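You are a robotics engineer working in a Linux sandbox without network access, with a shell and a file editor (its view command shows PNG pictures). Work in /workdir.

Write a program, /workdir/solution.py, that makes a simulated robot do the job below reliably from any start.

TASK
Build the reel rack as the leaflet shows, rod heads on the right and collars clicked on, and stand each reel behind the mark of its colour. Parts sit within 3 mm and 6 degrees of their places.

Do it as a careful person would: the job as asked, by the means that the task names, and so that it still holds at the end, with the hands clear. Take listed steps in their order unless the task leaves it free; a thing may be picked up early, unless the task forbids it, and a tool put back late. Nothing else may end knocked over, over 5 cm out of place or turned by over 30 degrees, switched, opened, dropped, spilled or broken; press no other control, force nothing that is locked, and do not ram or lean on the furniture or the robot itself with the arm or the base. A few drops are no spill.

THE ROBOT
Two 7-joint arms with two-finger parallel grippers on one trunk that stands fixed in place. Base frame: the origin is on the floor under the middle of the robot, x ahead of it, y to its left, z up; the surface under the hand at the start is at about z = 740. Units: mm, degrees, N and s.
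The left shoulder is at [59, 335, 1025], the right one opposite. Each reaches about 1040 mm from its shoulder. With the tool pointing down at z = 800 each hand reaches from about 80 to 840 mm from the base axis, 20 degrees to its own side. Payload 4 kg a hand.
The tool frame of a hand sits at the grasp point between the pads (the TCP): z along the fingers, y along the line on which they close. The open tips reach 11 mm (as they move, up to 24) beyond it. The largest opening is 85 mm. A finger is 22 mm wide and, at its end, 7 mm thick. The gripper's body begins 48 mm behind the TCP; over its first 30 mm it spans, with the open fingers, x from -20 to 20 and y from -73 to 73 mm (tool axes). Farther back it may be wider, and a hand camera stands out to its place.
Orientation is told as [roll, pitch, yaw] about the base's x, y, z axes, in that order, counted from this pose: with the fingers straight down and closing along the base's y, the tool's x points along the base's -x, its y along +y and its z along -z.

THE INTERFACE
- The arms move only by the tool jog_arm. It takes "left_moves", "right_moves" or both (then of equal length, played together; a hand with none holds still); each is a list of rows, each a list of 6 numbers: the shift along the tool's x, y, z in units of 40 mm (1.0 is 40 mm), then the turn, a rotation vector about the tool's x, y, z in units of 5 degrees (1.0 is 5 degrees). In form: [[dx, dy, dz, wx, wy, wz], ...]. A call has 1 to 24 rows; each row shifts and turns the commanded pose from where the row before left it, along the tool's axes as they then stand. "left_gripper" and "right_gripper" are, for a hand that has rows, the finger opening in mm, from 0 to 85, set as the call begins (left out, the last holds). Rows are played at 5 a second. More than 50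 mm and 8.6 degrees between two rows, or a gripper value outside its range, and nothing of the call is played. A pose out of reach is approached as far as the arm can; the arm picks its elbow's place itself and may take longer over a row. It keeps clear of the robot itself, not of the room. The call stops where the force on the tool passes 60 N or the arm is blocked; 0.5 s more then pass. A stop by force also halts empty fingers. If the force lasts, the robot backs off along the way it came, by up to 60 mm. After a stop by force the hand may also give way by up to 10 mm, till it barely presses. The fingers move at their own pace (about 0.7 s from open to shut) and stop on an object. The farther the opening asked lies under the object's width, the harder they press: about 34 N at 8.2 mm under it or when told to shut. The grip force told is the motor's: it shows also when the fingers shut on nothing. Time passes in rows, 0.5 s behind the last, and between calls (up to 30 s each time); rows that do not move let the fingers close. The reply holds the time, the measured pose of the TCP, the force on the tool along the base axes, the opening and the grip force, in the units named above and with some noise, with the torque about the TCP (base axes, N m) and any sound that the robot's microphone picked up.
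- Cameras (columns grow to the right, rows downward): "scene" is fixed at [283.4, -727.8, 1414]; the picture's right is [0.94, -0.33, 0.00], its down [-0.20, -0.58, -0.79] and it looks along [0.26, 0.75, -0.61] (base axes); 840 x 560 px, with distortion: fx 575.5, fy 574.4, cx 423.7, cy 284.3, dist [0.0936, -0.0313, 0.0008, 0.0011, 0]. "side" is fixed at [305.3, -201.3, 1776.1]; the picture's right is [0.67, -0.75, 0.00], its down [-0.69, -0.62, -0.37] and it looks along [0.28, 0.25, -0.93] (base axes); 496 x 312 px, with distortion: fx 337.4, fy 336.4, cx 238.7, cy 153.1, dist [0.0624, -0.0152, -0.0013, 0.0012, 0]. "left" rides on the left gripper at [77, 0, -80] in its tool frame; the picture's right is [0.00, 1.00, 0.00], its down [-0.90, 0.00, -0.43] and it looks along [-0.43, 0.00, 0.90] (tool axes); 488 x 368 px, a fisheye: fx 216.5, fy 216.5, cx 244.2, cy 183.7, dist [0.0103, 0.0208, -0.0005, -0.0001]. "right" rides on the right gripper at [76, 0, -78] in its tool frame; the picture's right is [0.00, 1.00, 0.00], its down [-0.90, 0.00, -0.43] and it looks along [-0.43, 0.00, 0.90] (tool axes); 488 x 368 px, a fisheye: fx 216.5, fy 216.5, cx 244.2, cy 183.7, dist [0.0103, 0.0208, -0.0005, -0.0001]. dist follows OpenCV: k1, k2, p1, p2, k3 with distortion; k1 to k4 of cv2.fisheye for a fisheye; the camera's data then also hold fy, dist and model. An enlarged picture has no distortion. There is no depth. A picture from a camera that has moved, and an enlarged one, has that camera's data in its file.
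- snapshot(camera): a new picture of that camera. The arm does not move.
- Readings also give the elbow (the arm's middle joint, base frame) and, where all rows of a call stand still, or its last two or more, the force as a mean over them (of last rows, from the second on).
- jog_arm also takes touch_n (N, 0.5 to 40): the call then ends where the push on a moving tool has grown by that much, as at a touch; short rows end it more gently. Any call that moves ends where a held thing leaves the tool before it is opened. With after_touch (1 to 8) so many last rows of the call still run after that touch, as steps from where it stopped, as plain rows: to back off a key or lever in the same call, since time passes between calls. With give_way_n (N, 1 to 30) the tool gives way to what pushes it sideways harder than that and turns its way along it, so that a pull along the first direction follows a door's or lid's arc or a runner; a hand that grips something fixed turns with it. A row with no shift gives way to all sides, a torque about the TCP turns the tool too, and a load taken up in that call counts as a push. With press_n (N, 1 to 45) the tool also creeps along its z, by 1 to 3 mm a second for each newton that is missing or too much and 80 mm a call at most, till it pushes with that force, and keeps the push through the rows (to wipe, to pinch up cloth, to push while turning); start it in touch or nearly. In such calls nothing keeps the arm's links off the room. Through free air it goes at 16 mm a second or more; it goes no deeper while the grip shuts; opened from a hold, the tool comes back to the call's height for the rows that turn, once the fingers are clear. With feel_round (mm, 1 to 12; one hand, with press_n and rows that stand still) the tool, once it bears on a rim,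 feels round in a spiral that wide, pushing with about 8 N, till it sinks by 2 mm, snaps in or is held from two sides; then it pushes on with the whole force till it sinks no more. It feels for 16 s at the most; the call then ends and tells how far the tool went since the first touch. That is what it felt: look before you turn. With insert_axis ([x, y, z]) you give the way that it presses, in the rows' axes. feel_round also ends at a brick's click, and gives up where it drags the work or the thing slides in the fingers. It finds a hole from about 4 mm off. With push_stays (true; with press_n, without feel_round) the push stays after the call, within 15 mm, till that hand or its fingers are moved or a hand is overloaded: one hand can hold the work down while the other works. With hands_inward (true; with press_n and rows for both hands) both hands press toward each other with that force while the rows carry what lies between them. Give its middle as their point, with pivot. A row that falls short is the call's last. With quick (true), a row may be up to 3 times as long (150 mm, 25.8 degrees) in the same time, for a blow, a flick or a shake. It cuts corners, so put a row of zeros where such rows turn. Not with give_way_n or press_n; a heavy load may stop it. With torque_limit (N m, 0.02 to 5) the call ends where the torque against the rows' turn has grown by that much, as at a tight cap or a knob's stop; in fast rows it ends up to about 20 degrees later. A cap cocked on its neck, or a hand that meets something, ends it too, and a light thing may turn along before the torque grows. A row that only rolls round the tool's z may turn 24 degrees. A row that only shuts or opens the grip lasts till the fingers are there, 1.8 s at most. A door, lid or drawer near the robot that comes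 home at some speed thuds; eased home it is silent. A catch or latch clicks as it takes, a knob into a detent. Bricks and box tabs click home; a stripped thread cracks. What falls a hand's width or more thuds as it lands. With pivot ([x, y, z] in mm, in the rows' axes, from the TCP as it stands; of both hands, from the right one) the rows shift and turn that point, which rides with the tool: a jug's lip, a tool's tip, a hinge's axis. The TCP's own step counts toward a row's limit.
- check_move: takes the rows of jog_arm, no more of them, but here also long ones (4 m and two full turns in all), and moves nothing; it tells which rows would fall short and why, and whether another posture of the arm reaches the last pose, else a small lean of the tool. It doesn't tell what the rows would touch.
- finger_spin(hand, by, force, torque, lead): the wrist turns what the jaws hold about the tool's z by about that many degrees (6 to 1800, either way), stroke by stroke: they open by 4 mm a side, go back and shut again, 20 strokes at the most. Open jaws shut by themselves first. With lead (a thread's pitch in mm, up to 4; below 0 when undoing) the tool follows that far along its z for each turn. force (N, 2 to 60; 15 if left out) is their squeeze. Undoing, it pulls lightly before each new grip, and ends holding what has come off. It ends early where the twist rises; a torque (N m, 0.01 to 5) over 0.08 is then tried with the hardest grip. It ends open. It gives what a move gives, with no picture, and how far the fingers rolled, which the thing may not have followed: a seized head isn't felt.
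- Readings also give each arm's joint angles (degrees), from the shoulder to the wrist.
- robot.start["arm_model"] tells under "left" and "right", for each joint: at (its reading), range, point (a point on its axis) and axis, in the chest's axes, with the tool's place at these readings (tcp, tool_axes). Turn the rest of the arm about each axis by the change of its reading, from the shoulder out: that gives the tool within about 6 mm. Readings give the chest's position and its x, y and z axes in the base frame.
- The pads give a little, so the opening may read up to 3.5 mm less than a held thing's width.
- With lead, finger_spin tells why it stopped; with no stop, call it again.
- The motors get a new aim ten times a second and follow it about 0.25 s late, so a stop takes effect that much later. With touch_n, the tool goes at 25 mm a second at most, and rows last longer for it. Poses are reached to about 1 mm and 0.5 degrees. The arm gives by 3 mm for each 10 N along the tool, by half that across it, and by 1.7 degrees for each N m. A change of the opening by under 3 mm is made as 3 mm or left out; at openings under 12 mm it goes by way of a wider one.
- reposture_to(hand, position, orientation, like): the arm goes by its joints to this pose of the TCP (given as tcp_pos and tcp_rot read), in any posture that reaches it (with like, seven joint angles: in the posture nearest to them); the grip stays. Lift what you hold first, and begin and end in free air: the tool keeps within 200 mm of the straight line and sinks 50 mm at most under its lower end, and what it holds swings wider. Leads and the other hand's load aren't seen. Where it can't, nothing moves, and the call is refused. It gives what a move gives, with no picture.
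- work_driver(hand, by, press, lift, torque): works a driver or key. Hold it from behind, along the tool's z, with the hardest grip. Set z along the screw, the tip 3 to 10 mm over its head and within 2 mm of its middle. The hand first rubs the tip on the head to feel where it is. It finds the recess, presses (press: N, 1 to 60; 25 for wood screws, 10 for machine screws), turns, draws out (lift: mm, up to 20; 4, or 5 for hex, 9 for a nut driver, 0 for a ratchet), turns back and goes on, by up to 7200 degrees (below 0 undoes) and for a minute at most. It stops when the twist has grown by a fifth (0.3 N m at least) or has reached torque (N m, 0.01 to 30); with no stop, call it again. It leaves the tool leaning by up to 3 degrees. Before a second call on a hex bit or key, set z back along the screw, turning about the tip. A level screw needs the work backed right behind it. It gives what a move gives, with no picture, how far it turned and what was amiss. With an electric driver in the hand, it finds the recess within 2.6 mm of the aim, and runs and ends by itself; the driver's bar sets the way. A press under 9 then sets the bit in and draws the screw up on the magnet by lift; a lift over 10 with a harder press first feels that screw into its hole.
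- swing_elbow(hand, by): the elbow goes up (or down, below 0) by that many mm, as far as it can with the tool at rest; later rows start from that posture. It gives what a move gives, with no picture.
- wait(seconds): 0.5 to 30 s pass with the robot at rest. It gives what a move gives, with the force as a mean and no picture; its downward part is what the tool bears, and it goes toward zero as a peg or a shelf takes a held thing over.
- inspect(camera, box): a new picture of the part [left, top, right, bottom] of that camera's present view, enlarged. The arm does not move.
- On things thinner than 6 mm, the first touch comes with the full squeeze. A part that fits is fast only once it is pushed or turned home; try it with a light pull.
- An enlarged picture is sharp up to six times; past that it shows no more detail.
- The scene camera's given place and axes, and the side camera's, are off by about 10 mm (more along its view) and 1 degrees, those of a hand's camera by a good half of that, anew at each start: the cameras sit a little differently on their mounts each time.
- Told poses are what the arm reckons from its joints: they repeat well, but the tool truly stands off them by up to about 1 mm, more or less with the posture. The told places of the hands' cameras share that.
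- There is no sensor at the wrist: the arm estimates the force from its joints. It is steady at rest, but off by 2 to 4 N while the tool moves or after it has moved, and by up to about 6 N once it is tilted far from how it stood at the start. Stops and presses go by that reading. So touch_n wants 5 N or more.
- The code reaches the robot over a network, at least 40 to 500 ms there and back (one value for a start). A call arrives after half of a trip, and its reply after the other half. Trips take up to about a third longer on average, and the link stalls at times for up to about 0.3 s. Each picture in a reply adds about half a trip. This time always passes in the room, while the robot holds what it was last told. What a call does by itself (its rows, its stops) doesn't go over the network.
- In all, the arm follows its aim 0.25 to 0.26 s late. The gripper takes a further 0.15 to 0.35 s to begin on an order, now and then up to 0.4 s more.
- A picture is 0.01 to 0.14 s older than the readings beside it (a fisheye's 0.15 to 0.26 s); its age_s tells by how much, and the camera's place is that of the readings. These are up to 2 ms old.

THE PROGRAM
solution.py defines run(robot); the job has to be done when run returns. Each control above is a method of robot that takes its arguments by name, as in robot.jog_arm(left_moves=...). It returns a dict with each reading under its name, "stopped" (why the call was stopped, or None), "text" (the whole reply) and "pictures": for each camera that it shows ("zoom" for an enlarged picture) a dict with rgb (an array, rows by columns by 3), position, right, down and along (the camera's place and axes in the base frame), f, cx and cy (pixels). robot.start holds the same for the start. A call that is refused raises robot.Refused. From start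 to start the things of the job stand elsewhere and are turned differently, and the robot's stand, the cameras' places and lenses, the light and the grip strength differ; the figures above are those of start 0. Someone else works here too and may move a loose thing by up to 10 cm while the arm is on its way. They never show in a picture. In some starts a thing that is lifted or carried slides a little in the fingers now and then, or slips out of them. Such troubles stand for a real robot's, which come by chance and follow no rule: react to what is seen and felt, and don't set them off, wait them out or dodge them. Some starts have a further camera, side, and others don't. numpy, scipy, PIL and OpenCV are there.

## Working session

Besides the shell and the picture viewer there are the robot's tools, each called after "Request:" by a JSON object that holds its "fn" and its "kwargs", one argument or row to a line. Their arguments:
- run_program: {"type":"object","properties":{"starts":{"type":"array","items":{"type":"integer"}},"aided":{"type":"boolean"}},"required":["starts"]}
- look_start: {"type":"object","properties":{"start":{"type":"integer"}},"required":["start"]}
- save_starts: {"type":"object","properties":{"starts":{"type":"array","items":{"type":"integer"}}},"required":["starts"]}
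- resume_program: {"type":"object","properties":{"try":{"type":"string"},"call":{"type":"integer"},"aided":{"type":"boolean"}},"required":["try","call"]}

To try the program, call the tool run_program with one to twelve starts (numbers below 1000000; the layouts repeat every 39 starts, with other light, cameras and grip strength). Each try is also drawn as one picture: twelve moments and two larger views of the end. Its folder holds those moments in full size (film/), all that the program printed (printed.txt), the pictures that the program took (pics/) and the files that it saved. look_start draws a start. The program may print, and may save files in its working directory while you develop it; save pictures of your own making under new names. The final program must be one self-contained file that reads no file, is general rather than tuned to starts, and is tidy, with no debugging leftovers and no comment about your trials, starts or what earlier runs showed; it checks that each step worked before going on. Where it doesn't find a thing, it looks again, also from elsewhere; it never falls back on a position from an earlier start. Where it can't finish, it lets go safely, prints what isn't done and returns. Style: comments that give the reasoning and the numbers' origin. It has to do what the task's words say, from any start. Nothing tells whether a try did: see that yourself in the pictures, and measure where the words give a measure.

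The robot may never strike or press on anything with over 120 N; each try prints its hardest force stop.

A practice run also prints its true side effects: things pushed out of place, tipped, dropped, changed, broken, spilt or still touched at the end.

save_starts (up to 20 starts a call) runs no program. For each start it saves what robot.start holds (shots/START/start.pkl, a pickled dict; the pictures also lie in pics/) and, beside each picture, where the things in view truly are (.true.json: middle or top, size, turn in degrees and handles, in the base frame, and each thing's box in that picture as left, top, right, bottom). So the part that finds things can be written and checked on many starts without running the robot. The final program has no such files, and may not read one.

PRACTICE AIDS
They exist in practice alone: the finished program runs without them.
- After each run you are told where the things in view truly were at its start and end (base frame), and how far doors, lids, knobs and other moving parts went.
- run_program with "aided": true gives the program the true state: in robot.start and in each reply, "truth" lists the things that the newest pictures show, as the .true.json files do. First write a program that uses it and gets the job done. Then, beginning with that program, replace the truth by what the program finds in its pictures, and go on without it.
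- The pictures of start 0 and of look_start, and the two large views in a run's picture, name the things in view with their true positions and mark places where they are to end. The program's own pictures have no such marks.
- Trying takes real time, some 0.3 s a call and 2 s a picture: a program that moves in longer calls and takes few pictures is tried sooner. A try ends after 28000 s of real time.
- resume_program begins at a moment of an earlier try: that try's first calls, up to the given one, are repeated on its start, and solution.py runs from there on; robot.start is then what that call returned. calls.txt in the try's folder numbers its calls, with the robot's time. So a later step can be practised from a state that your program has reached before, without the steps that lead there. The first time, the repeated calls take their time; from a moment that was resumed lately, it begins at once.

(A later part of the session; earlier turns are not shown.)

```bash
        DRAW(views, found[:1])
        others = [other for other in self.assembly() + self.loose if other.kind != kind or other not in self.loose]
        return [part for part in found if part.merit > CLOSE_MERIT[kind] + 0.1 and part.points[:, 2].min() > TABLE - 4
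                and not any(overlap(part, other, -9 if other is self.rack else -5) for other in others)]
E
cat > src/80_job.py <<'E'


# ----------------------------------------------------------------------------
# Building the rack
# ----------------------------------------------------------------------------

TRIES = 7  # for each step


class Job(Handler):
    def __init__(self, robot):
        super().__init__(robot)
        self.placed = self.checked = False
        self.retreat = None   # where a hand that is pushing a part home would draw back to
        self.clicked = set()  # the collars that were heard to snap
        self.suspects = []    # kinds and places of the parts that have to be looked for closely

    # ---- the base

    def rack_place(self):
        """A place before the robot, marks toward it, with room for the hands to bring rods and collars."""
        now = self.relief(14, without=self.rack)
        later = Relief(self.clutter, [part for part in self.loose if part.kind != "divider"], 6)
        footprint = grid(np.arange(-93, 94, 6), np.arange(-91, 59, 6), [1]).reshape(-1, 3)
        lanes = grid(np.arange(-160, 345, 6), np.arange(-60, 61, 6), [12]).reshape(-1, 3)
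        spots = grid(np.arange(350, 560, 10), np.arange(-260, 60, 10), [TABLE]).reshape(-1, 3)
        for spot in spots[np.argsort(np.hypot(2 * (spots[:, 0] - 420), spots[:, 1] + 100))]:
            T = level(spot, -90)
            if now.clearance(apply(T, footprint)) > 0 and later.clearance(apply(T, lanes)) > 0:
                return Part(self.rack.lie, T)
        raise Setback("there is no room to build the rack")

    def bring_base(self):
        places = [self.rack_place()]
        if not self.load and not self.pick(self.rack, lambda: self.plan(
                self.rack, GRIPS["base"], self.rig.hands, lambda load: self.laying(load, places))):
            raise Setback("there is no good grasp on the base")
        hand, laying = self.load.hand, self.laying(self.load, places)
        if laying is None:
            raise Setback("the base's place is out of reach")
        self.set_down(*laying)
        hand.set_grip(85)
        self.find_again(self.rack, self.look(hand, self.rack.points, 25))
        if apart(self.rack.T, places[0].T)[1] > 5:
            raise Setback("the base has turned in the fingers")
        self.placed = True

    # ---- fetching a part for its seat

    def seat_tool(self, load, seat, back=0.0):
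        """The tool's pose that has the load so far before its seat."""
        tools = load.tools_for(self.rack.T @ seat.T, load.kind in ROUND)
        tool = max(tools, key=lambda T: T[:3, 0] @ self.rack.T[:3, :3] @ seat.camera)
        return shifted(tool, -back * self.rack.T[:3, :3] @ seat.way)

    def suits(self, load, seat):
        """Whether the hand can put its load into the seat, and keeps off the rack with it."""
        hand, tool = load.hand, self.seat_tool(load, seat)
        return (hand.name == seat.hand and load.grip in GRIPS[seat.kind] and angle_between(tool[:3, 2], -Z) < 36
                and hand.can_take(tool) and hand.can_take(self.seat_tool(load, seat, seat.standoff))
                and not any(overlap(hand.body(tool, load.grip.width), body, 0.7) for body in self.assembly()))

    def plan_for(self, part, seat):
        return self.plan(part, GRIPS[part.kind], [getattr(self.rig, seat.hand)], lambda load: self.suits(load, seat))

    def plan_relay(self, part, places):
        grips = OTHER_GRIPS.get(part.kind, []) + GRIPS[part.kind]
        return self.plan(part, grips, self.rig.hands, lambda load: self.laying(load, places))

    def resting_places(self, part, seat, steps):
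        """Free places where the part could lie so many steps from upright, and be taken on from there."""
        onward = self.resting_places(part, seat, steps - 1) if steps else None
        relief, places = self.relief(45, without=part), []
        spots = grid(np.arange(340, 640, 40), np.arange(-380, 380, 40), [TABLE]).reshape(-1, 3)
        handy = (500, 110) if seat.hand == "left" else (540, -330)
        for spot in spots[np.argsort(np.linalg.norm(spots[:, :2] - handy, axis=1))][:40]:
            for yaw in heading((self.rack.T @ seat.T)[:3, 0]) + np.array([0, 45, -45, 90, -90, 135, -135, 180]):
                place = Part(LIES[part.kind][steps], level(spot, yaw))
                if (len(places) < 12 and relief.clearance(place.points + Z) > 0
                        and (self.plan_relay(place, onward) if steps else self.plan_for(place, seat))):
                    places.append(place)
        return places

    def fetch(self, seat):
        """Takes the nearest part for the seat. One that can't be taken as the seat needs is first laid on a free
        spot, and turned over on the way if it has fallen."""
        parts = sorted((part for part in self.loose if part.kind == seat.kind),
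                       key=lambda part: np.hypot(*((part.middle - self.rack.middle)[:2] * [0.5, 1])))
        if not parts:
            raise Setback(f"no {seat.kind} is in sight")
        for part in parts[:self.still_loose(seat.kind)]:
            for _ in range(5):
                if self.pick(part, lambda: self.plan_for(part, seat)):
                    return
                places = self.resting_places(part, seat, max(part.lie.steps - 1, 0))
                if not self.pick(part, lambda: self.plan_relay(part, places)):
                    break
                tool, part = self.laying(self.load, places)
                self.set_down(tool, part)
        raise Setback(f"there is no good grasp on the {seat.kind}")

    def put_aside(self, seat):
        for steps in range(len(LIES[seat.kind])):
            laying = self.laying(self.load, self.resting_places(self.load.part, seat, steps))
            if laying:
                return self.set_down(*laying)
        raise Setback(f"there is no free spot for the {seat.kind}")

    # ---- putting a part into its seat

    def approach(self, seat):
        """Brings the load before its seat. Dividers and reels come from behind, in their own plane:
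        if one slips there, it doesn't fall across the others."""
        load, hand = self.load, self.load.hand
        lane = seat.lane * self.rack.T[:3, 1]
        behind = shifted(self.seat_tool(load, seat, seat.standoff), lane)
        points = apply(behind @ load.in_hand, load.shape.skin)
        if not seat.lane or not hand.can_take(behind) or self.relief(8).clearance(points) < HEADROOM:
            return self.carry(self.seat_tool(load, seat, seat.standoff))
        self.carry(behind)
        self.align([self.look(hand, apply(self.rack.T, PLATE), 0)])
        goal = self.seat_tool(load, seat, seat.standoff)
        self.make_room(hand, [goal])
        hand.move(shifted(goal, lane), goal, step=CARRY, rest=1)

    def measure(self, seat):
        """Finds the rack, and how the load lies in the fingers, in the same pictures of both hands."""
        load, hand, plate = self.load, self.load.hand, apply(self.rack.T, PLATE)
        self.rack.rest_at(self.rack.T)
        rack_before, load_before = self.rack.T, load.T
        views = [] if load.kind == "rod" else [self.look(hand, load.points) if load.kind == "collar" else self.look(hand, plate, 0)]
        reach = 90 if load.kind in COLOURS + ("guide",) else 70
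        points = plate if load.kind == "collar" else apply(load.T, seat.leads).mean(0) + box([-reach, reach], [-reach, reach], [0])
        for eye in seat.eyes:
            views.append(self.watch(self.rig.other(hand), points, self.rack.T[:3, :3] @ eye))
            views[-1].chain[0].sigma = np.array(ARM_ERROR) * (1 if load.kind == "collar" else 2)
        rack_seen = fit([(view, self.rack) for view in views], (9, 6, 4, 2.5, 1.5, 1, 0.6))
        if load.kind == "rod":
            for view in views:
                view.screens = view.hands + self.loose
            T, gleam = locate_shaft(views, load.T)
            load.seen_at(T)
            load_seen = [2 * gleam]  # a gleam stands out by 0.4 or more
        else:
            load_seen = fit([(view, body) for body in (load, self.rack) for view in views],
                            (9, 9, 6, 4, 2.5, 1.5, 1, 0.6), {self.rack: 1.5})[:len(views)]
        LOG('measure', seat.name, np.round(rack_seen, 2), np.round(load_seen, 2), 'slide', twist(inv(load.chain[1].first) @ load.chain[1].T), 'rack', twist(inv(rack_before) @ self.rack.T))
        DRAW(views, [self.rack, load])
        if max(rack_seen) < 0.65 or max(load_seen) < 0.5:
            self.rack.rest_at(rack_before)
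            load.seen_at(load_before)
            raise Setback("the rack is not where it was" if max(rack_seen) < 0.65 else f"the {seat.name} is not held as it was")

    def line_up(self, seat):
        """Holds the load just before its seat, and corrects till the pictures ask for little more."""
        load, hand = self.load, self.load.hand
        if apart(hand.T, self.seat_tool(load, seat, seat.standoff))[0] > 15:
            self.approach(seat)
        for _ in range(3):
            self.measure(seat)
            if not self.suits(load, seat):
                raise Setback(f"the {seat.name} can't go in as it is held")
            goal = self.seat_tool(load, seat, seat.standoff)
            shift, angle = apart(hand.T, goal)
            hand.settle(goal, apply(load.in_hand, seat.leads))
            if shift < 5 and angle < 2.5:
                return
        raise Setback(f"the {seat.name} doesn't come to rest before its seat")

    def brace(self, seat):
        """Sets the free hand's fingers behind what the push would drive away: the left wall or the rod's head."""
        hand, out = self.rig.other(self.load.hand), self.rack.T[:3, :3] @ seat.way
        x, y, gap = (-WALL_OUTSIDE - 11.5, 0, 22) if seat.kind == "rod" else (WALL_OUTSIDE + HEAD_LENGTH + 11.5, seat.T[1, 3], 0)
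        tool = tool_down(apply(self.rack.T, (x, y, ROD_Z - 7 + finger_tip(gap))), heading(-out))
        self.travel(hand, shifted(tool, 22 * out), gap)
        hand.move(tool, step=3.0, rest=1, touch_n=GUARD)

    def push_home(self, seat):
        load, hand = self.load, self.load.hand
        tool, way = self.seat_tool(load, seat), self.rack.T[:3, :3] @ seat.way
        sideways = seat.way[2] == 0
        home = shifted(hand.aim, way * ((tool[:3, 3] - hand.aim[:3, 3]) @ way))

        def short():
            return (home[:3, 3] - hand.T[:3, 3]) @ way

        self.retreat = shifted(home, -seat.standoff * way)
        if sideways:
            self.brace(seat)
        hand.move(shifted(home, (3.5 if sideways else 1.5) * way), step=4.0, rest=1, touch_n=6 if load.kind in COLOURS else GUARD + 3)
        LOG('short %.1f' % short(), 'side', twist(inv(tool) @ hand.T))
        if load.kind not in ROUND and 4 < short() < 12:  # it stands on the slot's rim or on the pegs
            hand.move(rest=2, press_n=12, feel_round=3, insert_axis=(way @ hand.aim[:3, :3]).tolist(), pressing=True)
            hand.resync()
            LOG('felt round, short %.1f' % short(), 'side', twist(inv(tool) @ hand.T))
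        if short() > (8 if load.kind == "collar" else 4):
            raise Setback(f"the {seat.name} did not go in")
        if load.kind == "collar":
            self.click_on(way)
            self.clicked.add(seat.name)
        elif load.kind not in ROUND:
            hand.move(shifted(hand.aim, 8 * way), hand.aim, step=1.5, pressing=True)  # about 20 N
        LOG('pushed %.1f' % short())
        self.retreat = None
        self.release()
        if sideways:
            other = self.rig.other(hand)
            other.move(shifted(other.T, 15 * way), step=SLOW)

    def click_on(self, way):
        """Squeezes the collar and the rod together between both hands. It snaps at about 26 N, and the arms give
        by 6 mm for each 10 N."""
        left, right = self.rig.hands
        slack = {left: left.aim, right: right.aim}
        for depth in range(11, 28, 4):
            self.rig.move_both([shifted(slack[left], depth * way)], [shifted(slack[right], -depth * way)], 2.0, rest=2, pressing=True)
            snapped = "snap" in str(self.rig.reading.get("heard"))
            LOG('squeeze', depth, left.read("force"), right.read("force"), snapped)
            if snapped or abs(left.read("force") @ way) > 40:
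                break
        self.rig.move_both([slack[left]], [slack[right]], SLOW, rest=1, pressing=True)
        if not snapped:
            raise Setback("the collar did not click")

    def sits(self, seat, views):
        """Whether aligned pictures show the seat's part in it; None if they show too little of that place."""
        body = Body(SHAPES[seat.kind], Link(self.rack.T), Link(seat.T, [2] * 6))
        for view in views:
            view.screens = view.hands + [self.rack] + [other for other in self.fitted.values() if other.seat is not seat]
        views = [view for view in views if len(visible_edges(view, body)[0]) > 12]
        if not views:
            return None
        agreements = fit([(view, body) for view in views])
        LOG('sits', seat.name, np.round(agreements, 2), twist(inv(seat.T) @ body.chain[1].T), 'true', TRUE(seat.kind, body.middle))
        DRAW(views, [self.rack, body])
        return max(agreements) > 0.5 and (seat.holds(body.chain[1].T) or seat.name in self.clicked)

    def fill(self, seat):
        if self.load and not self.suits(self.load, seat):
            self.put_aside(seat)
        if self.load is None:
            self.fetch(seat)
        load, hand = self.load, self.load.hand
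        depth, *off = apply(inv(self.rack.T @ seat.T), load.T[:3, 3])
        if seat.way[2] == 0 and -depth < seat.standoff - 11 and np.hypot(*off) < 12:
            hand.move(self.seat_tool(load, seat, -depth), step=2.0, rest=1, pressing=True)  # it is already part way in
        else:
            self.line_up(seat)
        self.push_home(seat)
        hand.set_grip(85)
        points = Fitted(seat, self.rack).points
        views = [self.look(hand, np.vstack([points, self.rack.points]), 0)]
        if seat.way[2]:
            views.append(self.look(self.rig.other(hand), points, 25))
        for view in views:
            view.screens.append(Fitted(seat, self.rack))
        self.align(views)
        if not self.sits(seat, views):
            raise Setback(f"the {seat.name} does not sit right")
        self.fitted[seat.name] = Fitted(seat, self.rack)

    def check_rack(self):
        """Looks at the rack from both sides, and gives the seats whose parts have left them."""
        points = np.vstack([body.points for body in self.assembly()])
        views = [self.watch(hand, points, self.rack.T[:3, :3] @ (-0.6 * hand.side, -0.3, 1), (350, 400, 450))
                 for hand in self.rig.hands]
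        self.align(views)
        locked = any(body.kind == "rod" for body in self.fitted.values())  # then the dividers can't come out
        return [body.seat for body in self.fitted.values()
                if not (locked and body.kind == "divider") and self.sits(body.seat, views) is False]

    def finish(self):
        if self.check_rack():
            raise Setback("a part has left its seat")
        self.checked = True

    # ---- getting over setbacks

    def withdraw(self):
        """Gets both hands out from between things. A part that is still held stays in the fingers."""
        if self.load and not self.load.hand.pinching:
            self.load = None
        if self.in_work and not self.load and self.in_work.kind != "base":
            self.suspects.append((self.in_work.kind, self.in_work.middle))
            self.in_work = None
        for hand in self.rig.hands:
            hand.resync()
        for hand in self.rig.hands:
            if self.load and self.load.hand is hand:
                if self.retreat is not None:
                    hand.move(self.retreat, step=SLOW, rest=1)
            elif hand.T[2, 3] < TABLE + 200:
                if hand.pinching:
                    hand.set_grip(hand.gap + 8)
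                hand.move(hand.within_reach(backed_off(hand.aim, 40), hand.aim[:3, 3]), step=2 * SLOW)
        self.retreat = None

    def recover(self, seat, count):
        """After the first setback with a part in hand, only the rack is looked for; after the second, the part is
        laid down. Without a load, the whole table is looked at afresh."""
        self.withdraw()
        if self.load and seat:
            other = self.rig.other(self.load.hand)
            self.park(other)
            self.follow_rack([self.watch(other, self.rack.points, (0, 0.6 * other.side, 1), (400, 450, 500), 110)])
            if count % 2 == 0:
                self.put_aside(seat)
                self.withdraw()
        if self.load or not self.rack:
            return
        views = self.wide_views(thorough=count > 1)
        table = self.survey(views)
        if self.fitted:
            for gone in self.check_rack():
                self.suspects.append((gone.kind, self.fitted.pop(gone.name).middle))
        for kind, site in self.suspects[-3:]:
            self.account_for(kind, site)
        self.suspects = [(kind, site) for kind, site in self.suspects[-3:] if self.missing(kind)]
        self.clutter = table.clutter(self.assembly() + self.loose)

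    def missing(self, kind):
        return sum(part.kind == kind for part in self.loose) < self.still_loose(kind)

    def account_for(self, kind, site):
        """Looks closely for a part that was last seen at the site. It may have fallen into its seat."""
        nearest = min((part.middle for part in self.loose if part.kind == kind), default=site,
                      key=lambda middle: np.linalg.norm((middle - site)[:2]))
        if not self.missing(kind) and np.linalg.norm((nearest - site)[:2]) < 150:
            site = nearest
        for part in self.study(kind, site):
            self.loose = [other for other in self.loose if other.kind != kind or not overlap(part, other, 3.0)]
            seats = [seat for seat in SEATS if seat.kind == kind and seat.name not in self.fitted
                     and seat.holds(inv(self.rack.T) @ part.T) and (kind != "collar" or seat.name in self.clicked)]
            if seats:
                self.fitted[seats[0].name] = Fitted(seats[0], self.rack)
            elif self.missing(kind) or kind == "collar":
                self.loose.append(part)

    def next_step(self):
        """The name, the seat and the method of what is to be done next, or None."""
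        if self.rack is None:
            return "finding the parts", None, self.calibrate
        if not self.placed:
            return "placing the base", None, self.bring_base
        for seat in SEATS:
            if seat.name not in self.fitted:
                return seat.name, seat, lambda: self.fill(seat)
        return None if self.checked else ("the last check", None, self.finish)

    def build(self):
        setbacks, shaken = collections.Counter(), False
        while step := self.next_step():
            name, seat, method = step
            try:
                if shaken:
                    self.recover(seat, setbacks[name])
                else:
                    SAVE(self, name)
                    method()
                    self.in_work = None
                shaken = False
            except Setback as setback:
                print(f"{name}: {setback}")
                LOG('SETBACK', name, setback)
                setbacks[name] += 1
                shaken = True
                self.disturbed.add(seat.kind if seat else "base")
                if setbacks[name] == TRIES:
                    return

    def leave(self):
        """Lowers whatever is still held till it touches, lets go, and takes both hands away."""
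        self.withdraw()
        if self.load:
            hand = self.load.hand
            hand.move(shifted(hand.aim, Z * (TABLE - self.load.points[:, 2].min())), step=3.0, touch_n=GUARD)
            self.release()
        for hand in self.rig.hands:
            self.park(hand)


def run(robot):
    job = Job(robot)
    try:
        job.build()
    finally:
        try:
            job.leave()
        except Setback as setback:
            print(f"the hands could not be taken away: {setback}")
    undone = [seat.name for seat in SEATS if seat.name not in job.fitted] + ["the last check"] * (not job.checked)
    print("Not done: " + ", ".join(undone) if undone else "The rack is built and the reels stand in it.")
E
```

```text
bash: git: command not found
```

```bash
cd /workdir; ls -la . src dev; cat dev/build.sh; echo ----; cat dev/hooks.py; echo ----; cat dev/exp_job.py; echo ---; cat dev/res.sh; echo ---; cat dev/brief.sh; wc -l src/*
```

```text
.:
total 128
drwxr-xr-x 11 agent agent  4096 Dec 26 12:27 .
drwxr-xr-x 22 root  root   4096 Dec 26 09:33 ..
drwxr-xr-x  2 agent agent  4096 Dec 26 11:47 __pycache__
drwxr-xr-x  2 agent agent  4096 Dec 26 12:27 dev
drwxr-xr-x  2 agent agent  4096 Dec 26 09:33 pics
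drwxr-xr-x 34 agent agent  4096 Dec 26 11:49 runs
drwxr-xr-x 28 agent agent  4096 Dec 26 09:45 shots
-rw-r--r--  1 agent agent 79767 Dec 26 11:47 solution.py
drwxr-xr-x  2 agent agent  4096 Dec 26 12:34 src
drwxr-xr-x  2 agent agent  4096 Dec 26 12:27 src_v1
drwxr-xr-x  3 agent agent  4096 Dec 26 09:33 start0
drwxr-xr-x  2 agent agent  4096 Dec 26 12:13 tmp

dev:
total 132
drwxr-xr-x  2 agent agent 4096 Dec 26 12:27 .
drwxr-xr-x 11 agent agent 4096 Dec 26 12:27 ..
-rwxr-xr-x  1 agent agent  244 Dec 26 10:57 brief.sh
-rwxr-xr-x  1 agent agent  250 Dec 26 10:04 build.sh
-rw-r--r--  1 agent agent  564 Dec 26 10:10 data.py
-rw-r--r--  1 agent agent  663 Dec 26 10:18 dbg1.py
-rw-r--r--  1 agent agent 1084 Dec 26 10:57 dbg2.py
-rw-r--r--  1 agent agent  829 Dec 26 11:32 dbg3.py
-rw-r--r--  1 agent agent  737 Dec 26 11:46 dbg4.py
-rw-r--r--  1 agent agent 1633 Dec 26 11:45 dbg5.py
-rw-r--r--  1 agent agent  576 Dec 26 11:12 exp_job.py
-rw-r--r--  1 agent agent  874 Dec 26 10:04 exp_survey.py
-rw-r--r--  1 agent agent 2065 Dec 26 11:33 fit5.py
-rw-r--r--  1 agent agent 2733 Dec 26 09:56 fit_base.py
-rw-r--r--  1 agent agent 1964 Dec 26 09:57 fit_base2.py
-rw-r--r--  1 agent agent 3088 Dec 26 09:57 fit_parts.py
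-rw-r--r--  1 agent agent 1378 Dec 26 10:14 fit_parts2.py
-rw-r--r--  1 agent agent 1063 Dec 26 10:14 fit_parts3.py
-rw-r--r--  1 agent agent 1930 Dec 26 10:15 fit_parts4.py
-rw-r--r--  1 agent agent 4989 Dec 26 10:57 hooks.py
-rw-r--r--  1 agent agent 3192 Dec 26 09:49 lib0.py
-rw-r--r--  1 agent agent  715 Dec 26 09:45 list.py
-rwxr-xr-x  1 agent agent  837 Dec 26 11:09 m.py
-rw-r--r--  1 agent agent 1081 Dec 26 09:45 mont.py
-rw-r--r--  1 agent agent 1451 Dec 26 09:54 rect.py
-rwxr-xr-x  1 agent agent  217 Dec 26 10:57 res.sh
-rw-r--r--  1 agent agent 1032 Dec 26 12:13 rodprof.py
-rw-r--r--  1 agent agent 1696 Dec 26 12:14 rodprof2.py
-rw-r--r--  1 agent agent 1017 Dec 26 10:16 test_find.py
-rw-r--r--  1 agent agent 1449 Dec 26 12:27 test_rod.py
-rw-r--r--  1 agent agent 1142 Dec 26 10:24 test_survey.py
-rw-r--r--  1 agent agent 3708 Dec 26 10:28 tk.py

src:
total 120
drwxr-xr-x  2 agent agent  4096 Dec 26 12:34 .
drwxr-xr-x 11 agent agent  4096 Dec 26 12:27 ..
-rw-r--r--  1 agent agent  2120 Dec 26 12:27 10_geometry.py
-rw-r--r--  1 agent agent  4107 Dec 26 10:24 20_shape.py
-rw-r--r--  1 agent agent  5176 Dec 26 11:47 30_parts.py
-rw-r--r--  1 agent agent 11288 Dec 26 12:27 40_fit.py
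-rw-r--r--  1 agent agent 11652 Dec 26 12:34 50_detect.py
-rw-r--r--  1 agent agent  3766 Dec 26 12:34 55_table.py
-rw-r--r--  1 agent agent 11318 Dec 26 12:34 60_hand.py
-rw-r--r--  1 agent agent  7324 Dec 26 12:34 65_plan.py
-rw-r--r--  1 agent agent 12365 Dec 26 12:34 70_bench.py
-rw-r--r--  1 agent agent  7726 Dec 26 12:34 75_handle.py
-rw-r--r--  1 agent agent 20333 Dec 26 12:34 80_job.py
#!/bin/bash
# build.sh [extra dev files...]: no argument gives the final file
cd /workdir; if [ $# -eq 0 ]; then cat src/*.py > solution.py; else cat src/*.py dev/hooks.py "$@" > solution.py; fi
python3 -m py_compile solution.py && wc -l solution.py
----


# ---- development hooks (never part of the final file) ----
import pickle as _pk, time as _tm, os as _os, traceback as _tb, sys as _sys, glob as _gl
_os.environ['OMP_NUM_THREADS']='1'; cv2.setNumThreads(1)
np.set_printoptions(precision=2,suppress=True,linewidth=200)
_log=open('log.txt','w',buffering=1); _state=dict(n=0,truth={},rig=None,pic=None,tr=None)
def LOG(*a):
    r=_state['rig']; print('[%d %.0fs]'%(_state['n'],r.reading.get('t',0) if r else 0),*a,file=_log)
_call=Rig.call
def _where():
    f=_sys._getframe(2); names=[]
    while f and f.f_code.co_name!='run':
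        if f.f_code.co_name not in('play','move','attempt','_photo2','photograph','look','<lambda>','<listcomp>','_fa2'): names.append(f.f_code.co_name)
        f=f.f_back
    return '/'.join(names[:2][::-1])
def _call2(self,control,**k):
    _state['rig']=self; r=_call(self,control,**k); _state['n']+=1
    if control=='inspect': _state['pic']=r['pictures']['zoom']; _state['tr']=r.get('truth')
    else:
        hs=[h for h in('left','right') if h+'_moves' in k or k.get('hand')==h] or ['left','right']
        LOG('MOVE' if control=='jog_arm' else control,_where(),' '.join('%s=%s'%(a.replace('left_','').replace('right_',''),len(b) if 'moves' in a else b) for a,b in k.items()),*['%s %s %s F%s g%.1f/%.0f q%s'%(h[0],r[h+'_tcp_pos'],r[h+'_tcp_rot'],r[h+'_force'],r[h+'_finger_gap'],r[h+'_grasp_force'],[round(x) for x in r[h+'_joint angles']]) for h in hs if h+'_tcp_pos' in r],
            (r['stopped'] or '')[:140])
        for l in r['text'].split('\n'):
            if l and not l.startswith(('chest','t:','stopped','truth','left joints','right joints',*[h+'_'+k for h in('left','right') for k in('tcp','force','moment','finger','grasp','joint','elbow','mean')])): LOG('TEXT',l)
    return r
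Rig.call=_call2
_photo=Hand.photograph
def _photo2(self,*a,**k):
    v=_photo(self,*a,**k)
    tag='/'.join(_sys._getframe(i).f_code.co_name for i in (3,2,1)); v.n=_state['n']
    d=dict(_state['pic'],tool=v.chain[0].T.copy(),mount=self.mount.T.copy(),cast=self.cast,gap=self.gap,hand=self.name,tag=tag,truth=_state['tr'],other=(self.rig.other(self).T,self.rig.other(self).gap))
    j=_state.get('job')
    if j is not None:
        d['rack']=j.rack.T if j.rack else None; d['load']=(j.load.kind,j.load.hand.name,j.load.T) if j.load else None; d['fitted']=list(j.fitted)
    d.pop('rgb'); _os.makedirs('v',exist_ok=True); _pk.dump(d,open('v/%03d.pkl'%_state['n'],'wb')); cv2.imwrite('v/%03d.png'%_state['n'],_state['pic']['rgb'][...,::-1])
    LOG('photo',self.name,tag,'f=%d'%d['f']); return v
Hand.photograph=_photo2
def TRUE(word,near):
    tr=[t for t in (_state['tr'] or []) if word in t['name']]
    t=min(tr,key=lambda t:np.linalg.norm(t['centre']-near),default=None)
    return t and (t['centre'],t.get('yaw'),t.get('tilt'))
def DRAW(views,bodies):
    for v in views:
        im=(255*np.clip(v.rgb/1.5,0,1)**.7).astype('u1')[...,::-1].copy()
        for b in bodies:
            _,px,n,_=visible_edges(v,b); _,_,m,c,sc=match_edges(v,b,1.0)
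            for p,mm,cc,s in zip(px,m,c,sc): cv2.circle(im,(int(p[0]),int(p[1])),1,(0,255,0) if cc>.2 and abs(mm)<max(1.5,.5*s) else (255,0,255),-1)
        _os.makedirs('o',exist_ok=True); cv2.imwrite('o/%03d.jpg'%v.n,im)
_ag=agreement
def agreement(view,body,tolerance=0.5):
    a=_ag(view,body,tolerance)
    if tolerance>1: LOG('second look',getattr(body,'kind',''),'%.2f'%a)
    return a
def _named():
    g=globals(); t={('class',k):v for k,v in g.items() if isinstance(v,type) and v.__module__==Job.__module__}
    t.update({('shape',k):v for k,v in SHAPES.items()})
    t.update({('lie',k,i):l for k,v in LIES.items() for i,l in enumerate(v)})
    t.update({('grip',k,i):l for k,v in GRIPS.items() for i,l in enumerate(v)})
    t.update({('ogrip',k,i):l for k,v in OTHER_GRIPS.items() for i,l in enumerate(v)})
    t.update({('seat',s.name):s for s in SEATS})
    return t
def SAVE(job,name=''):
    ids={id(v):k for k,v in _named().items()}; ids[id(job.rig.robot)]=('robot',)
    class P(_pk.Pickler):
        def persistent_id(self,o): return ids.get(id(o))
    _os.makedirs('st',exist_ok=True)
    with open('st/%03d_t%.1f.pkl'%(_state['n'],job.rig.reading['t']),'wb') as f:
        c=job.clutter; job.clutter=c[::MAP_CELL,::MAP_CELL].copy(); P(f).dump(dict(job=job,n=_state['n'])); job.clutter=c
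    LOG('SAVED',name)
def RESUME(robot):
    """the state named in /workdir/tmp/resume_START (a path), if this is a resumed try"""
    if 'arm_model' in robot.start and robot.start['t']==0: return None
    path=open('/workdir/tmp/resume_%s'%_os.getcwd().split('start')[-1]).read().strip()
    t=_named(); t[('robot',)]=robot
    class U(_pk.Unpickler):
        def persistent_load(self,k): return t[k]
    d=U(open(path,'rb')).load(); job=d['job']; _state['n']=d['n']; _state['rig']=job.rig
    job.clutter=job.clutter.repeat(MAP_CELL,0).repeat(MAP_CELL,1)
    LOG('RESUMED',path,'t then',job.rig.reading['t'],'now',robot.start.get('t'))
    return job
----
def run(robot):
    job=RESUME(robot)
    try:
        if job is None:
            job=_state['job']=Job(robot)
            job.attempt(job.calibrate)
            job.attempt(job.bring_base)
        _state['job']=job
        for seat in SEATS:
            if seat.name not in job.fitted:
                SAVE(job); LOG('=====',seat.name); job.attempt(job.fill,seat)
        for h in job.hands.values(): job.park(h)
        print('done')
    except Exception as e:
        LOG(_tb.format_exc()); print('FAIL',_state['n'],repr(e)[:200])
    print('cpu %.0f'%_tm.process_time())
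---
#!/bin/bash
# res.sh RUN CALL: the next resumed try of that start loads the state saved at that call
ls /workdir/runs/$1/st/$(printf %03d $2)_* > /workdir/tmp/resume_${1##*start}; cat /workdir/tmp/resume_${1##*start}
---
#!/bin/bash
# brief.sh RUN [regex]: the log without the moves
grep -av "\] photo\|\] MOVE\|SAVED\|^  " /workdir/runs/$1/log.txt | sed -E 's/np.float(64|32)//g; s/([0-9]\.[0-9]{2})[0-9]+/\1/g; s/  +/ /g' | grep -aE "${2:-.}" | cut -c1-${W:-170}
   89 src/10_geometry.py
   84 src/20_shape.py
  110 src/30_parts.py
  224 src/40_fit.py
  194 src/50_detect.py
   63 src/55_table.py
  222 src/60_hand.py
  134 src/65_plan.py
  214 src/70_bench.py
  129 src/75_handle.py
  392 src/80_job.py
 1855 total
```

```bash
cd /workdir; cat src/00*.py src/10_geometry.py src/20_shape.py src/30_parts.py 2>/dev/null
```

```text
import collections
import functools
import itertools

import cv2
import numpy as np
from scipy import ndimage
from scipy.spatial import ConvexHull
from scipy.spatial.transform import Rotation

# ----------------------------------------------------------------------------
# Poses: 4 x 4 matrices, in mm and degrees
# ----------------------------------------------------------------------------

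X, Y, Z = np.eye(3)
POINT_DOWN = np.diag([-1.0, 1.0, -1.0])  # the tool's axes at roll = pitch = yaw = 0


def unit(v):
    v = np.asarray(v, float)
    return v / np.maximum(np.linalg.norm(v, axis=-1, keepdims=True), 1e-9)


def wrap(angle, period=360.0):
    return (angle + period / 2) % period - period / 2


def turn(axis, angle):
    return Rotation.from_rotvec(unit(axis) * angle, degrees=True).as_matrix()


def pose(at=(0, 0, 0), axes=np.eye(3)):
    T = np.eye(4)
    T[:3, :3], T[:3, 3] = axes, at
    return T


def inv(T):
    return pose(-T[:3, :3].T @ T[:3, 3], T[:3, :3].T)


def apply(T, points):
    return np.asarray(points, float) @ T[:3, :3].T + T[:3, 3]


def swept(poses, points):
    """The points at each of a stack of poses."""
    poses = np.asarray(poses)
    return points @ poses[:, :3, :3].transpose(0, 2, 1) + poses[:, None, :3, 3]


def shifted(T, by):
    """T moved along the base's axes."""
    return pose(T[:3, 3] + by, T[:3, :3])


def twist(T):
    """Shift and rotation vector of T."""
    return np.r_[T[:3, 3], Rotation.from_matrix(T[:3, :3]).as_rotvec(degrees=True)]


def from_twist(t):
    return pose(t[:3], Rotation.from_rotvec(t[3:], degrees=True).as_matrix())


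def apart(A, B):
    """Distance and angle between two poses."""
    t = twist(inv(A) @ B)
    return np.linalg.norm(t[:3]), np.linalg.norm(t[3:])


def angle_between(a, b):
    return np.degrees(np.arccos(np.clip(unit(a) @ unit(b), -1, 1)))


def heading(v):
    return np.degrees(np.arctan2(v[1], v[0]))


def level(at, yaw):
    return pose(at, turn(Z, yaw))


def tool_down(at, yaw):
    return pose(at, turn(Z, yaw) @ POINT_DOWN)


def grid(*axes):
    return np.stack(np.meshgrid(*axes, indexing="ij"), -1)


# ----------------------------------------------------------------------------
# Shapes: sampled edges to match with pictures, and convex solids that hide them
# ----------------------------------------------------------------------------

class Shape:
    """Each edge sample has a place, a direction, the way out of the region that it bounds,
    the normals of the two faces that meet there, and the 'tone' which is higher inside."""

    def __init__(self, spacing=3.0):
        self.spacing = spacing
        self.samples = np.zeros((0, 16))
        self.tones = np.zeros(0, "U8")
        self.solids = []
        self.skin = np.zeros((0, 3))  # points along all solids' edges and across their faces

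    def edge(self, a, b, out, n1, n2, tone, outline_only=False):
        a, b = np.asarray(a, float), np.asarray(b, float)
        n = max(1, int(round(np.linalg.norm(b - a) / self.spacing)))
        at = a + np.outer((np.arange(n) + 0.5) / n, b - a)
        rest = np.r_[unit(b - a), unit(out), unit(n1), unit(n2), outline_only]
        self.samples = np.vstack([self.samples, np.c_[at, np.tile(rest, (n, 1))]])
        self.tones = np.r_[self.tones, [tone] * n]

    def patch(self, corners, normal, tone):
        """The rim of a convex patch in a face: a mark, a hole, a slot or the face itself."""
        corners = np.asarray(corners, float)
        for a, b in zip(corners, np.roll(corners, -1, 0)):
            out = np.cross(b - a, normal)
            self.edge(a, b, out * np.sign(out @ (a - corners.mean(0))), normal, normal, tone)

    def solid(self, corners, tone=None):
        """The convex hull of the corners; with a tone, its outline is matched as well."""
        corners = np.asarray(corners, float).reshape(-1, 3)
        hull = ConvexHull(corners)
        self.solids.append((np.unique(hull.equations.round(5), axis=0), corners))
        skin = [self.skin]
        for i, (triangle, others) in enumerate(zip(hull.simplices, hull.neighbors)):
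            for k, j in enumerate(others):
                n1, n2 = hull.equations[i, :3], hull.equations[j, :3]
                a, b = corners[np.delete(triangle, k)]
                if i < j:
                    skin.append(np.linspace(a, b, 2 + int(np.linalg.norm(b - a) / 6)))
                    if tone and n1 @ n2 < 0.9999:
                        self.edge(a, b, n1 + n2, n1, n2, tone, outline_only=True)
        self.skin = np.unique(np.vstack(skin).round(2), axis=0)

    def facing(self, eyes):
        """For each eye, which samples it would see if nothing stood in the way."""
        s = self.samples
        rays = np.asarray(eyes)[..., None, :] - s[:, :3]
        front1, front2 = (rays * s[:, 9:12]).sum(-1), (rays * s[:, 12:15]).sum(-1)
        return np.where(s[:, 15] > 0, (front1 > 0) != (front2 > 0), front1 > 0.15 * np.linalg.norm(rays, axis=-1))

    def contains(self, points, margin):
        """Which points lie in a solid, grown by the margin."""
        return np.any([(points @ planes[:, :3].T + planes[:, 3] < margin).all(-1) for planes, _ in self.solids], 0)

    def hides(self, points, eye, margin):
        """Which points lie behind a solid, grown by the margin, as seen from the eye."""
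        hidden = np.zeros(len(points), bool)
        for planes, _ in self.solids:
            start = points @ planes[:, :3].T + planes[:, 3] - margin
            rate = (eye - points) @ planes[:, :3].T
            cross = -start / np.where(np.abs(rate) < 1e-9, 1e-9, rate)
            enter = np.where(rate < 0, cross, 0).max(1)
            leave = np.where(rate >= 0, cross, 1).min(1)
            hidden |= np.maximum(enter, 0) < np.minimum(leave, 1)
        return hidden


def box(xs, ys, zs):
    return grid(xs, ys, zs).reshape(-1, 3)


def rectangle(x, y, z, half_x, half_y):
    return [(x + i * half_x, y + j * half_y, z) for i, j in ((-1, -1), (1, -1), (1, 1), (-1, 1))]


def ring(x, radius, y=0.0, z=0.0, n=24):
    """A regular polygon round an axis that runs along x."""
    a = np.arange(n) * 2 * np.pi / n
    return np.c_[np.full(n, float(x)), y + radius * np.cos(a), z + radius * np.sin(a)]


# ----------------------------------------------------------------------------
# The kit and the hand. Sizes were measured by fitting these shapes to close pictures.
# ----------------------------------------------------------------------------

TABLE = 740.0  # the table top's height, from the task's description

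# The rack's axes: x to the right and y to the back, seen with the marks in front; the origin lies
# on the table under the middle slot.
PLATE_TOP, SLOT_FLOOR, WALL_TOP, WALL_OUTSIDE = 18.0, 10.0, 46.0, 93.0
PITCH = 36.7                                   # from slot to slot, and from mark to mark
SLOTS = PITCH * np.arange(-2, 3)
BAYS = PITCH * np.arange(-1.5, 2)
MARK_Y, PEG_Y, PEG_TOP = -82.7, -66.0, 28.3
HOLE_Y, HOLE_Z, HOLE_RADIUS = 34.0, 35.0, 4.4
DIVIDER_HEIGHT = 62.0
ROD_RADIUS, ROD_LENGTH, HEAD_RADIUS, HEAD_LENGTH, ROD_REST_Z = 4.0, 199.0, 8.9, 17.8, 18.0
ROD_Z = 33.5                                   # a rod lies at the bottom of its holes
COLLAR_LENGTH, COLLAR_RADIUS, COLLAR_FLAT = 16.6, 10.0, 8.65
COLLAR_SEAM = -3.45                            # a fine line round the collar, nearer to its closed end
GUIDE_HEIGHT, TOOTH = 19.8, 17.0
REEL_RADIUS, REEL_WIDTH, TOTE_FLOOR = 51.0, 20.0, 2.0
COLOURS = ("green", "red", "blue", "yellow")


def make_base():
    shape = Shape(4.0)
    shape.solid(box([-93, 93], [-91, 58], [3, PLATE_TOP]))
    shape.patch(rectangle(0, -16.5, PLATE_TOP, 93, 74.5), Z, "light")
    for x in SLOTS:
        shape.patch(rectangle(x, 0, PLATE_TOP, 6.6, 52.65), Z, "dark")
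    for x, colour in zip(BAYS, COLOURS):
        shape.patch(rectangle(x, MARK_Y, PLATE_TOP, 13.9, 6.35), Z, colour)
    for side in (-1, 1):
        shape.solid(box([side * 83.1, side * WALL_OUTSIDE], [-50, 50], [PLATE_TOP, WALL_TOP]))
        for x, out in ((side * 83.1, -side * X), (side * WALL_OUTSIDE, side * X)):
            shape.edge((x, -46, WALL_TOP), (x, 46, WALL_TOP), out, Z, Z, "light")
            for y in (-HOLE_Y, HOLE_Y):
                shape.patch(ring(x, HOLE_RADIUS, y, HOLE_Z, 12), out, "dark")
    return shape


def make_divider():
    """x across its thickness, y along it, z up from the middle of its foot; its edges are bevelled."""
    shape = Shape(3.0)
    shape.solid([(face * (6 - 0.7 * (1 - inset)), end * (y - 0.6 * inset), z + rise * inset)
                 for face in (-1, 1) for end in (-1, 1) for inset in (0, 1)
                 for y, z, rise in ((52, 0, 0.6), (52, 39.5, -0.3), (26.3, DIVIDER_HEIGHT, -0.6))], "dark")
    return shape


def make_rod():
    """x from under the head to the tip. The shaft mirrors the table at its rim, and looks thinner than 8 mm."""
    shape = Shape(2.0)
    shape.solid([ring(-HEAD_LENGTH, HEAD_RADIUS), ring(0, HEAD_RADIUS)], "orange")
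    shape.spacing = 4.0
    shape.solid([ring(x, r, n=12) for x, r in ((-1, 3.6), (ROD_LENGTH - 6.4, 3.6), (ROD_LENGTH, 1.5))], "steel")
    return shape


def make_collar():
    """x along its axis toward the open end; two of its six corners point along y."""
    shape = Shape(1.5)
    shape.solid([ring(side * COLLAR_LENGTH / 2, COLLAR_RADIUS, n=6) for side in (-1, 1)], "orange")
    return shape


def make_guide():
    """x along it, z up from the middle of its foot; it has a tooth before each divider."""
    shape = Shape(3.0)
    shape.solid(box([-81.3, 81.3], [-6.8, 6.8], [0, 11.8]), "grey")
    for x in SLOTS:  # a tooth's root lies within the bar, so that it adds no edges
        shape.solid(rectangle(x, 0, GUIDE_HEIGHT, TOOTH / 2, 6.8) + rectangle(x, 0, 9, 7.7, 6.5), "grey")
    return shape


def make_reel(colour):
    """x along its axis: two coloured flanges with the black tape between them."""
    shape = Shape(4.0)
    for side in (-1, 1):
        shape.solid([ring(side * x, REEL_RADIUS, n=48) for x in (REEL_WIDTH / 2 - 1.5, REEL_WIDTH / 2)], colour)
    shape.solid([ring(side * 8, 47.0) for side in (-1, 1)])
    return shape


SHAPES = {"base": make_base(), "divider": make_divider(), "rod": make_rod(), "collar": make_collar(),
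          "guide": make_guide(), **{colour: make_reel(colour) for colour in COLOURS}}


def finger_tip(gap):
    """How far the tips reach beyond the TCP: each finger swings on a 57.5 mm link, 11 mm at full opening."""
    return np.sqrt(57.5 ** 2 - (gap / 2 - 5.6) ** 2) - 33.3


@functools.cache
def make_hand(gap, camera=True):
    """The hand in the tool's axes, with its fingers so many whole mm apart."""
    shape, tip, pad = Shape(), finger_tip(gap), gap / 2
    for side in (-1, 1):
        shape.solid(box([-11, 11], side * np.array([pad, pad + 7]), [tip - 38, tip]))
        shape.solid(box([-7.5, 7.5], side * np.array([pad + 7, pad + 13.5]), [tip - 42, tip - 7]))
        shape.solid(np.r_[box([-14, 14], side * np.array([pad, pad + 14]), [tip - 38]),  # knuckle
                          box([-14, 14], [side * (pad + 32)], [tip - 47]),
                          box([-20, 20], side * np.array([5, 73]), [-85, -72])])
    shape.solid(box([-20, 20], [-22, 22], [-75, -48]))     # palm
    shape.solid(box([-62, 42], [-44, 44], [-300, -68]))    # body and wrist
    if camera:
        shape.solid(box([42, 110], [-25, 25], [-220, -62]))
    return shape
```

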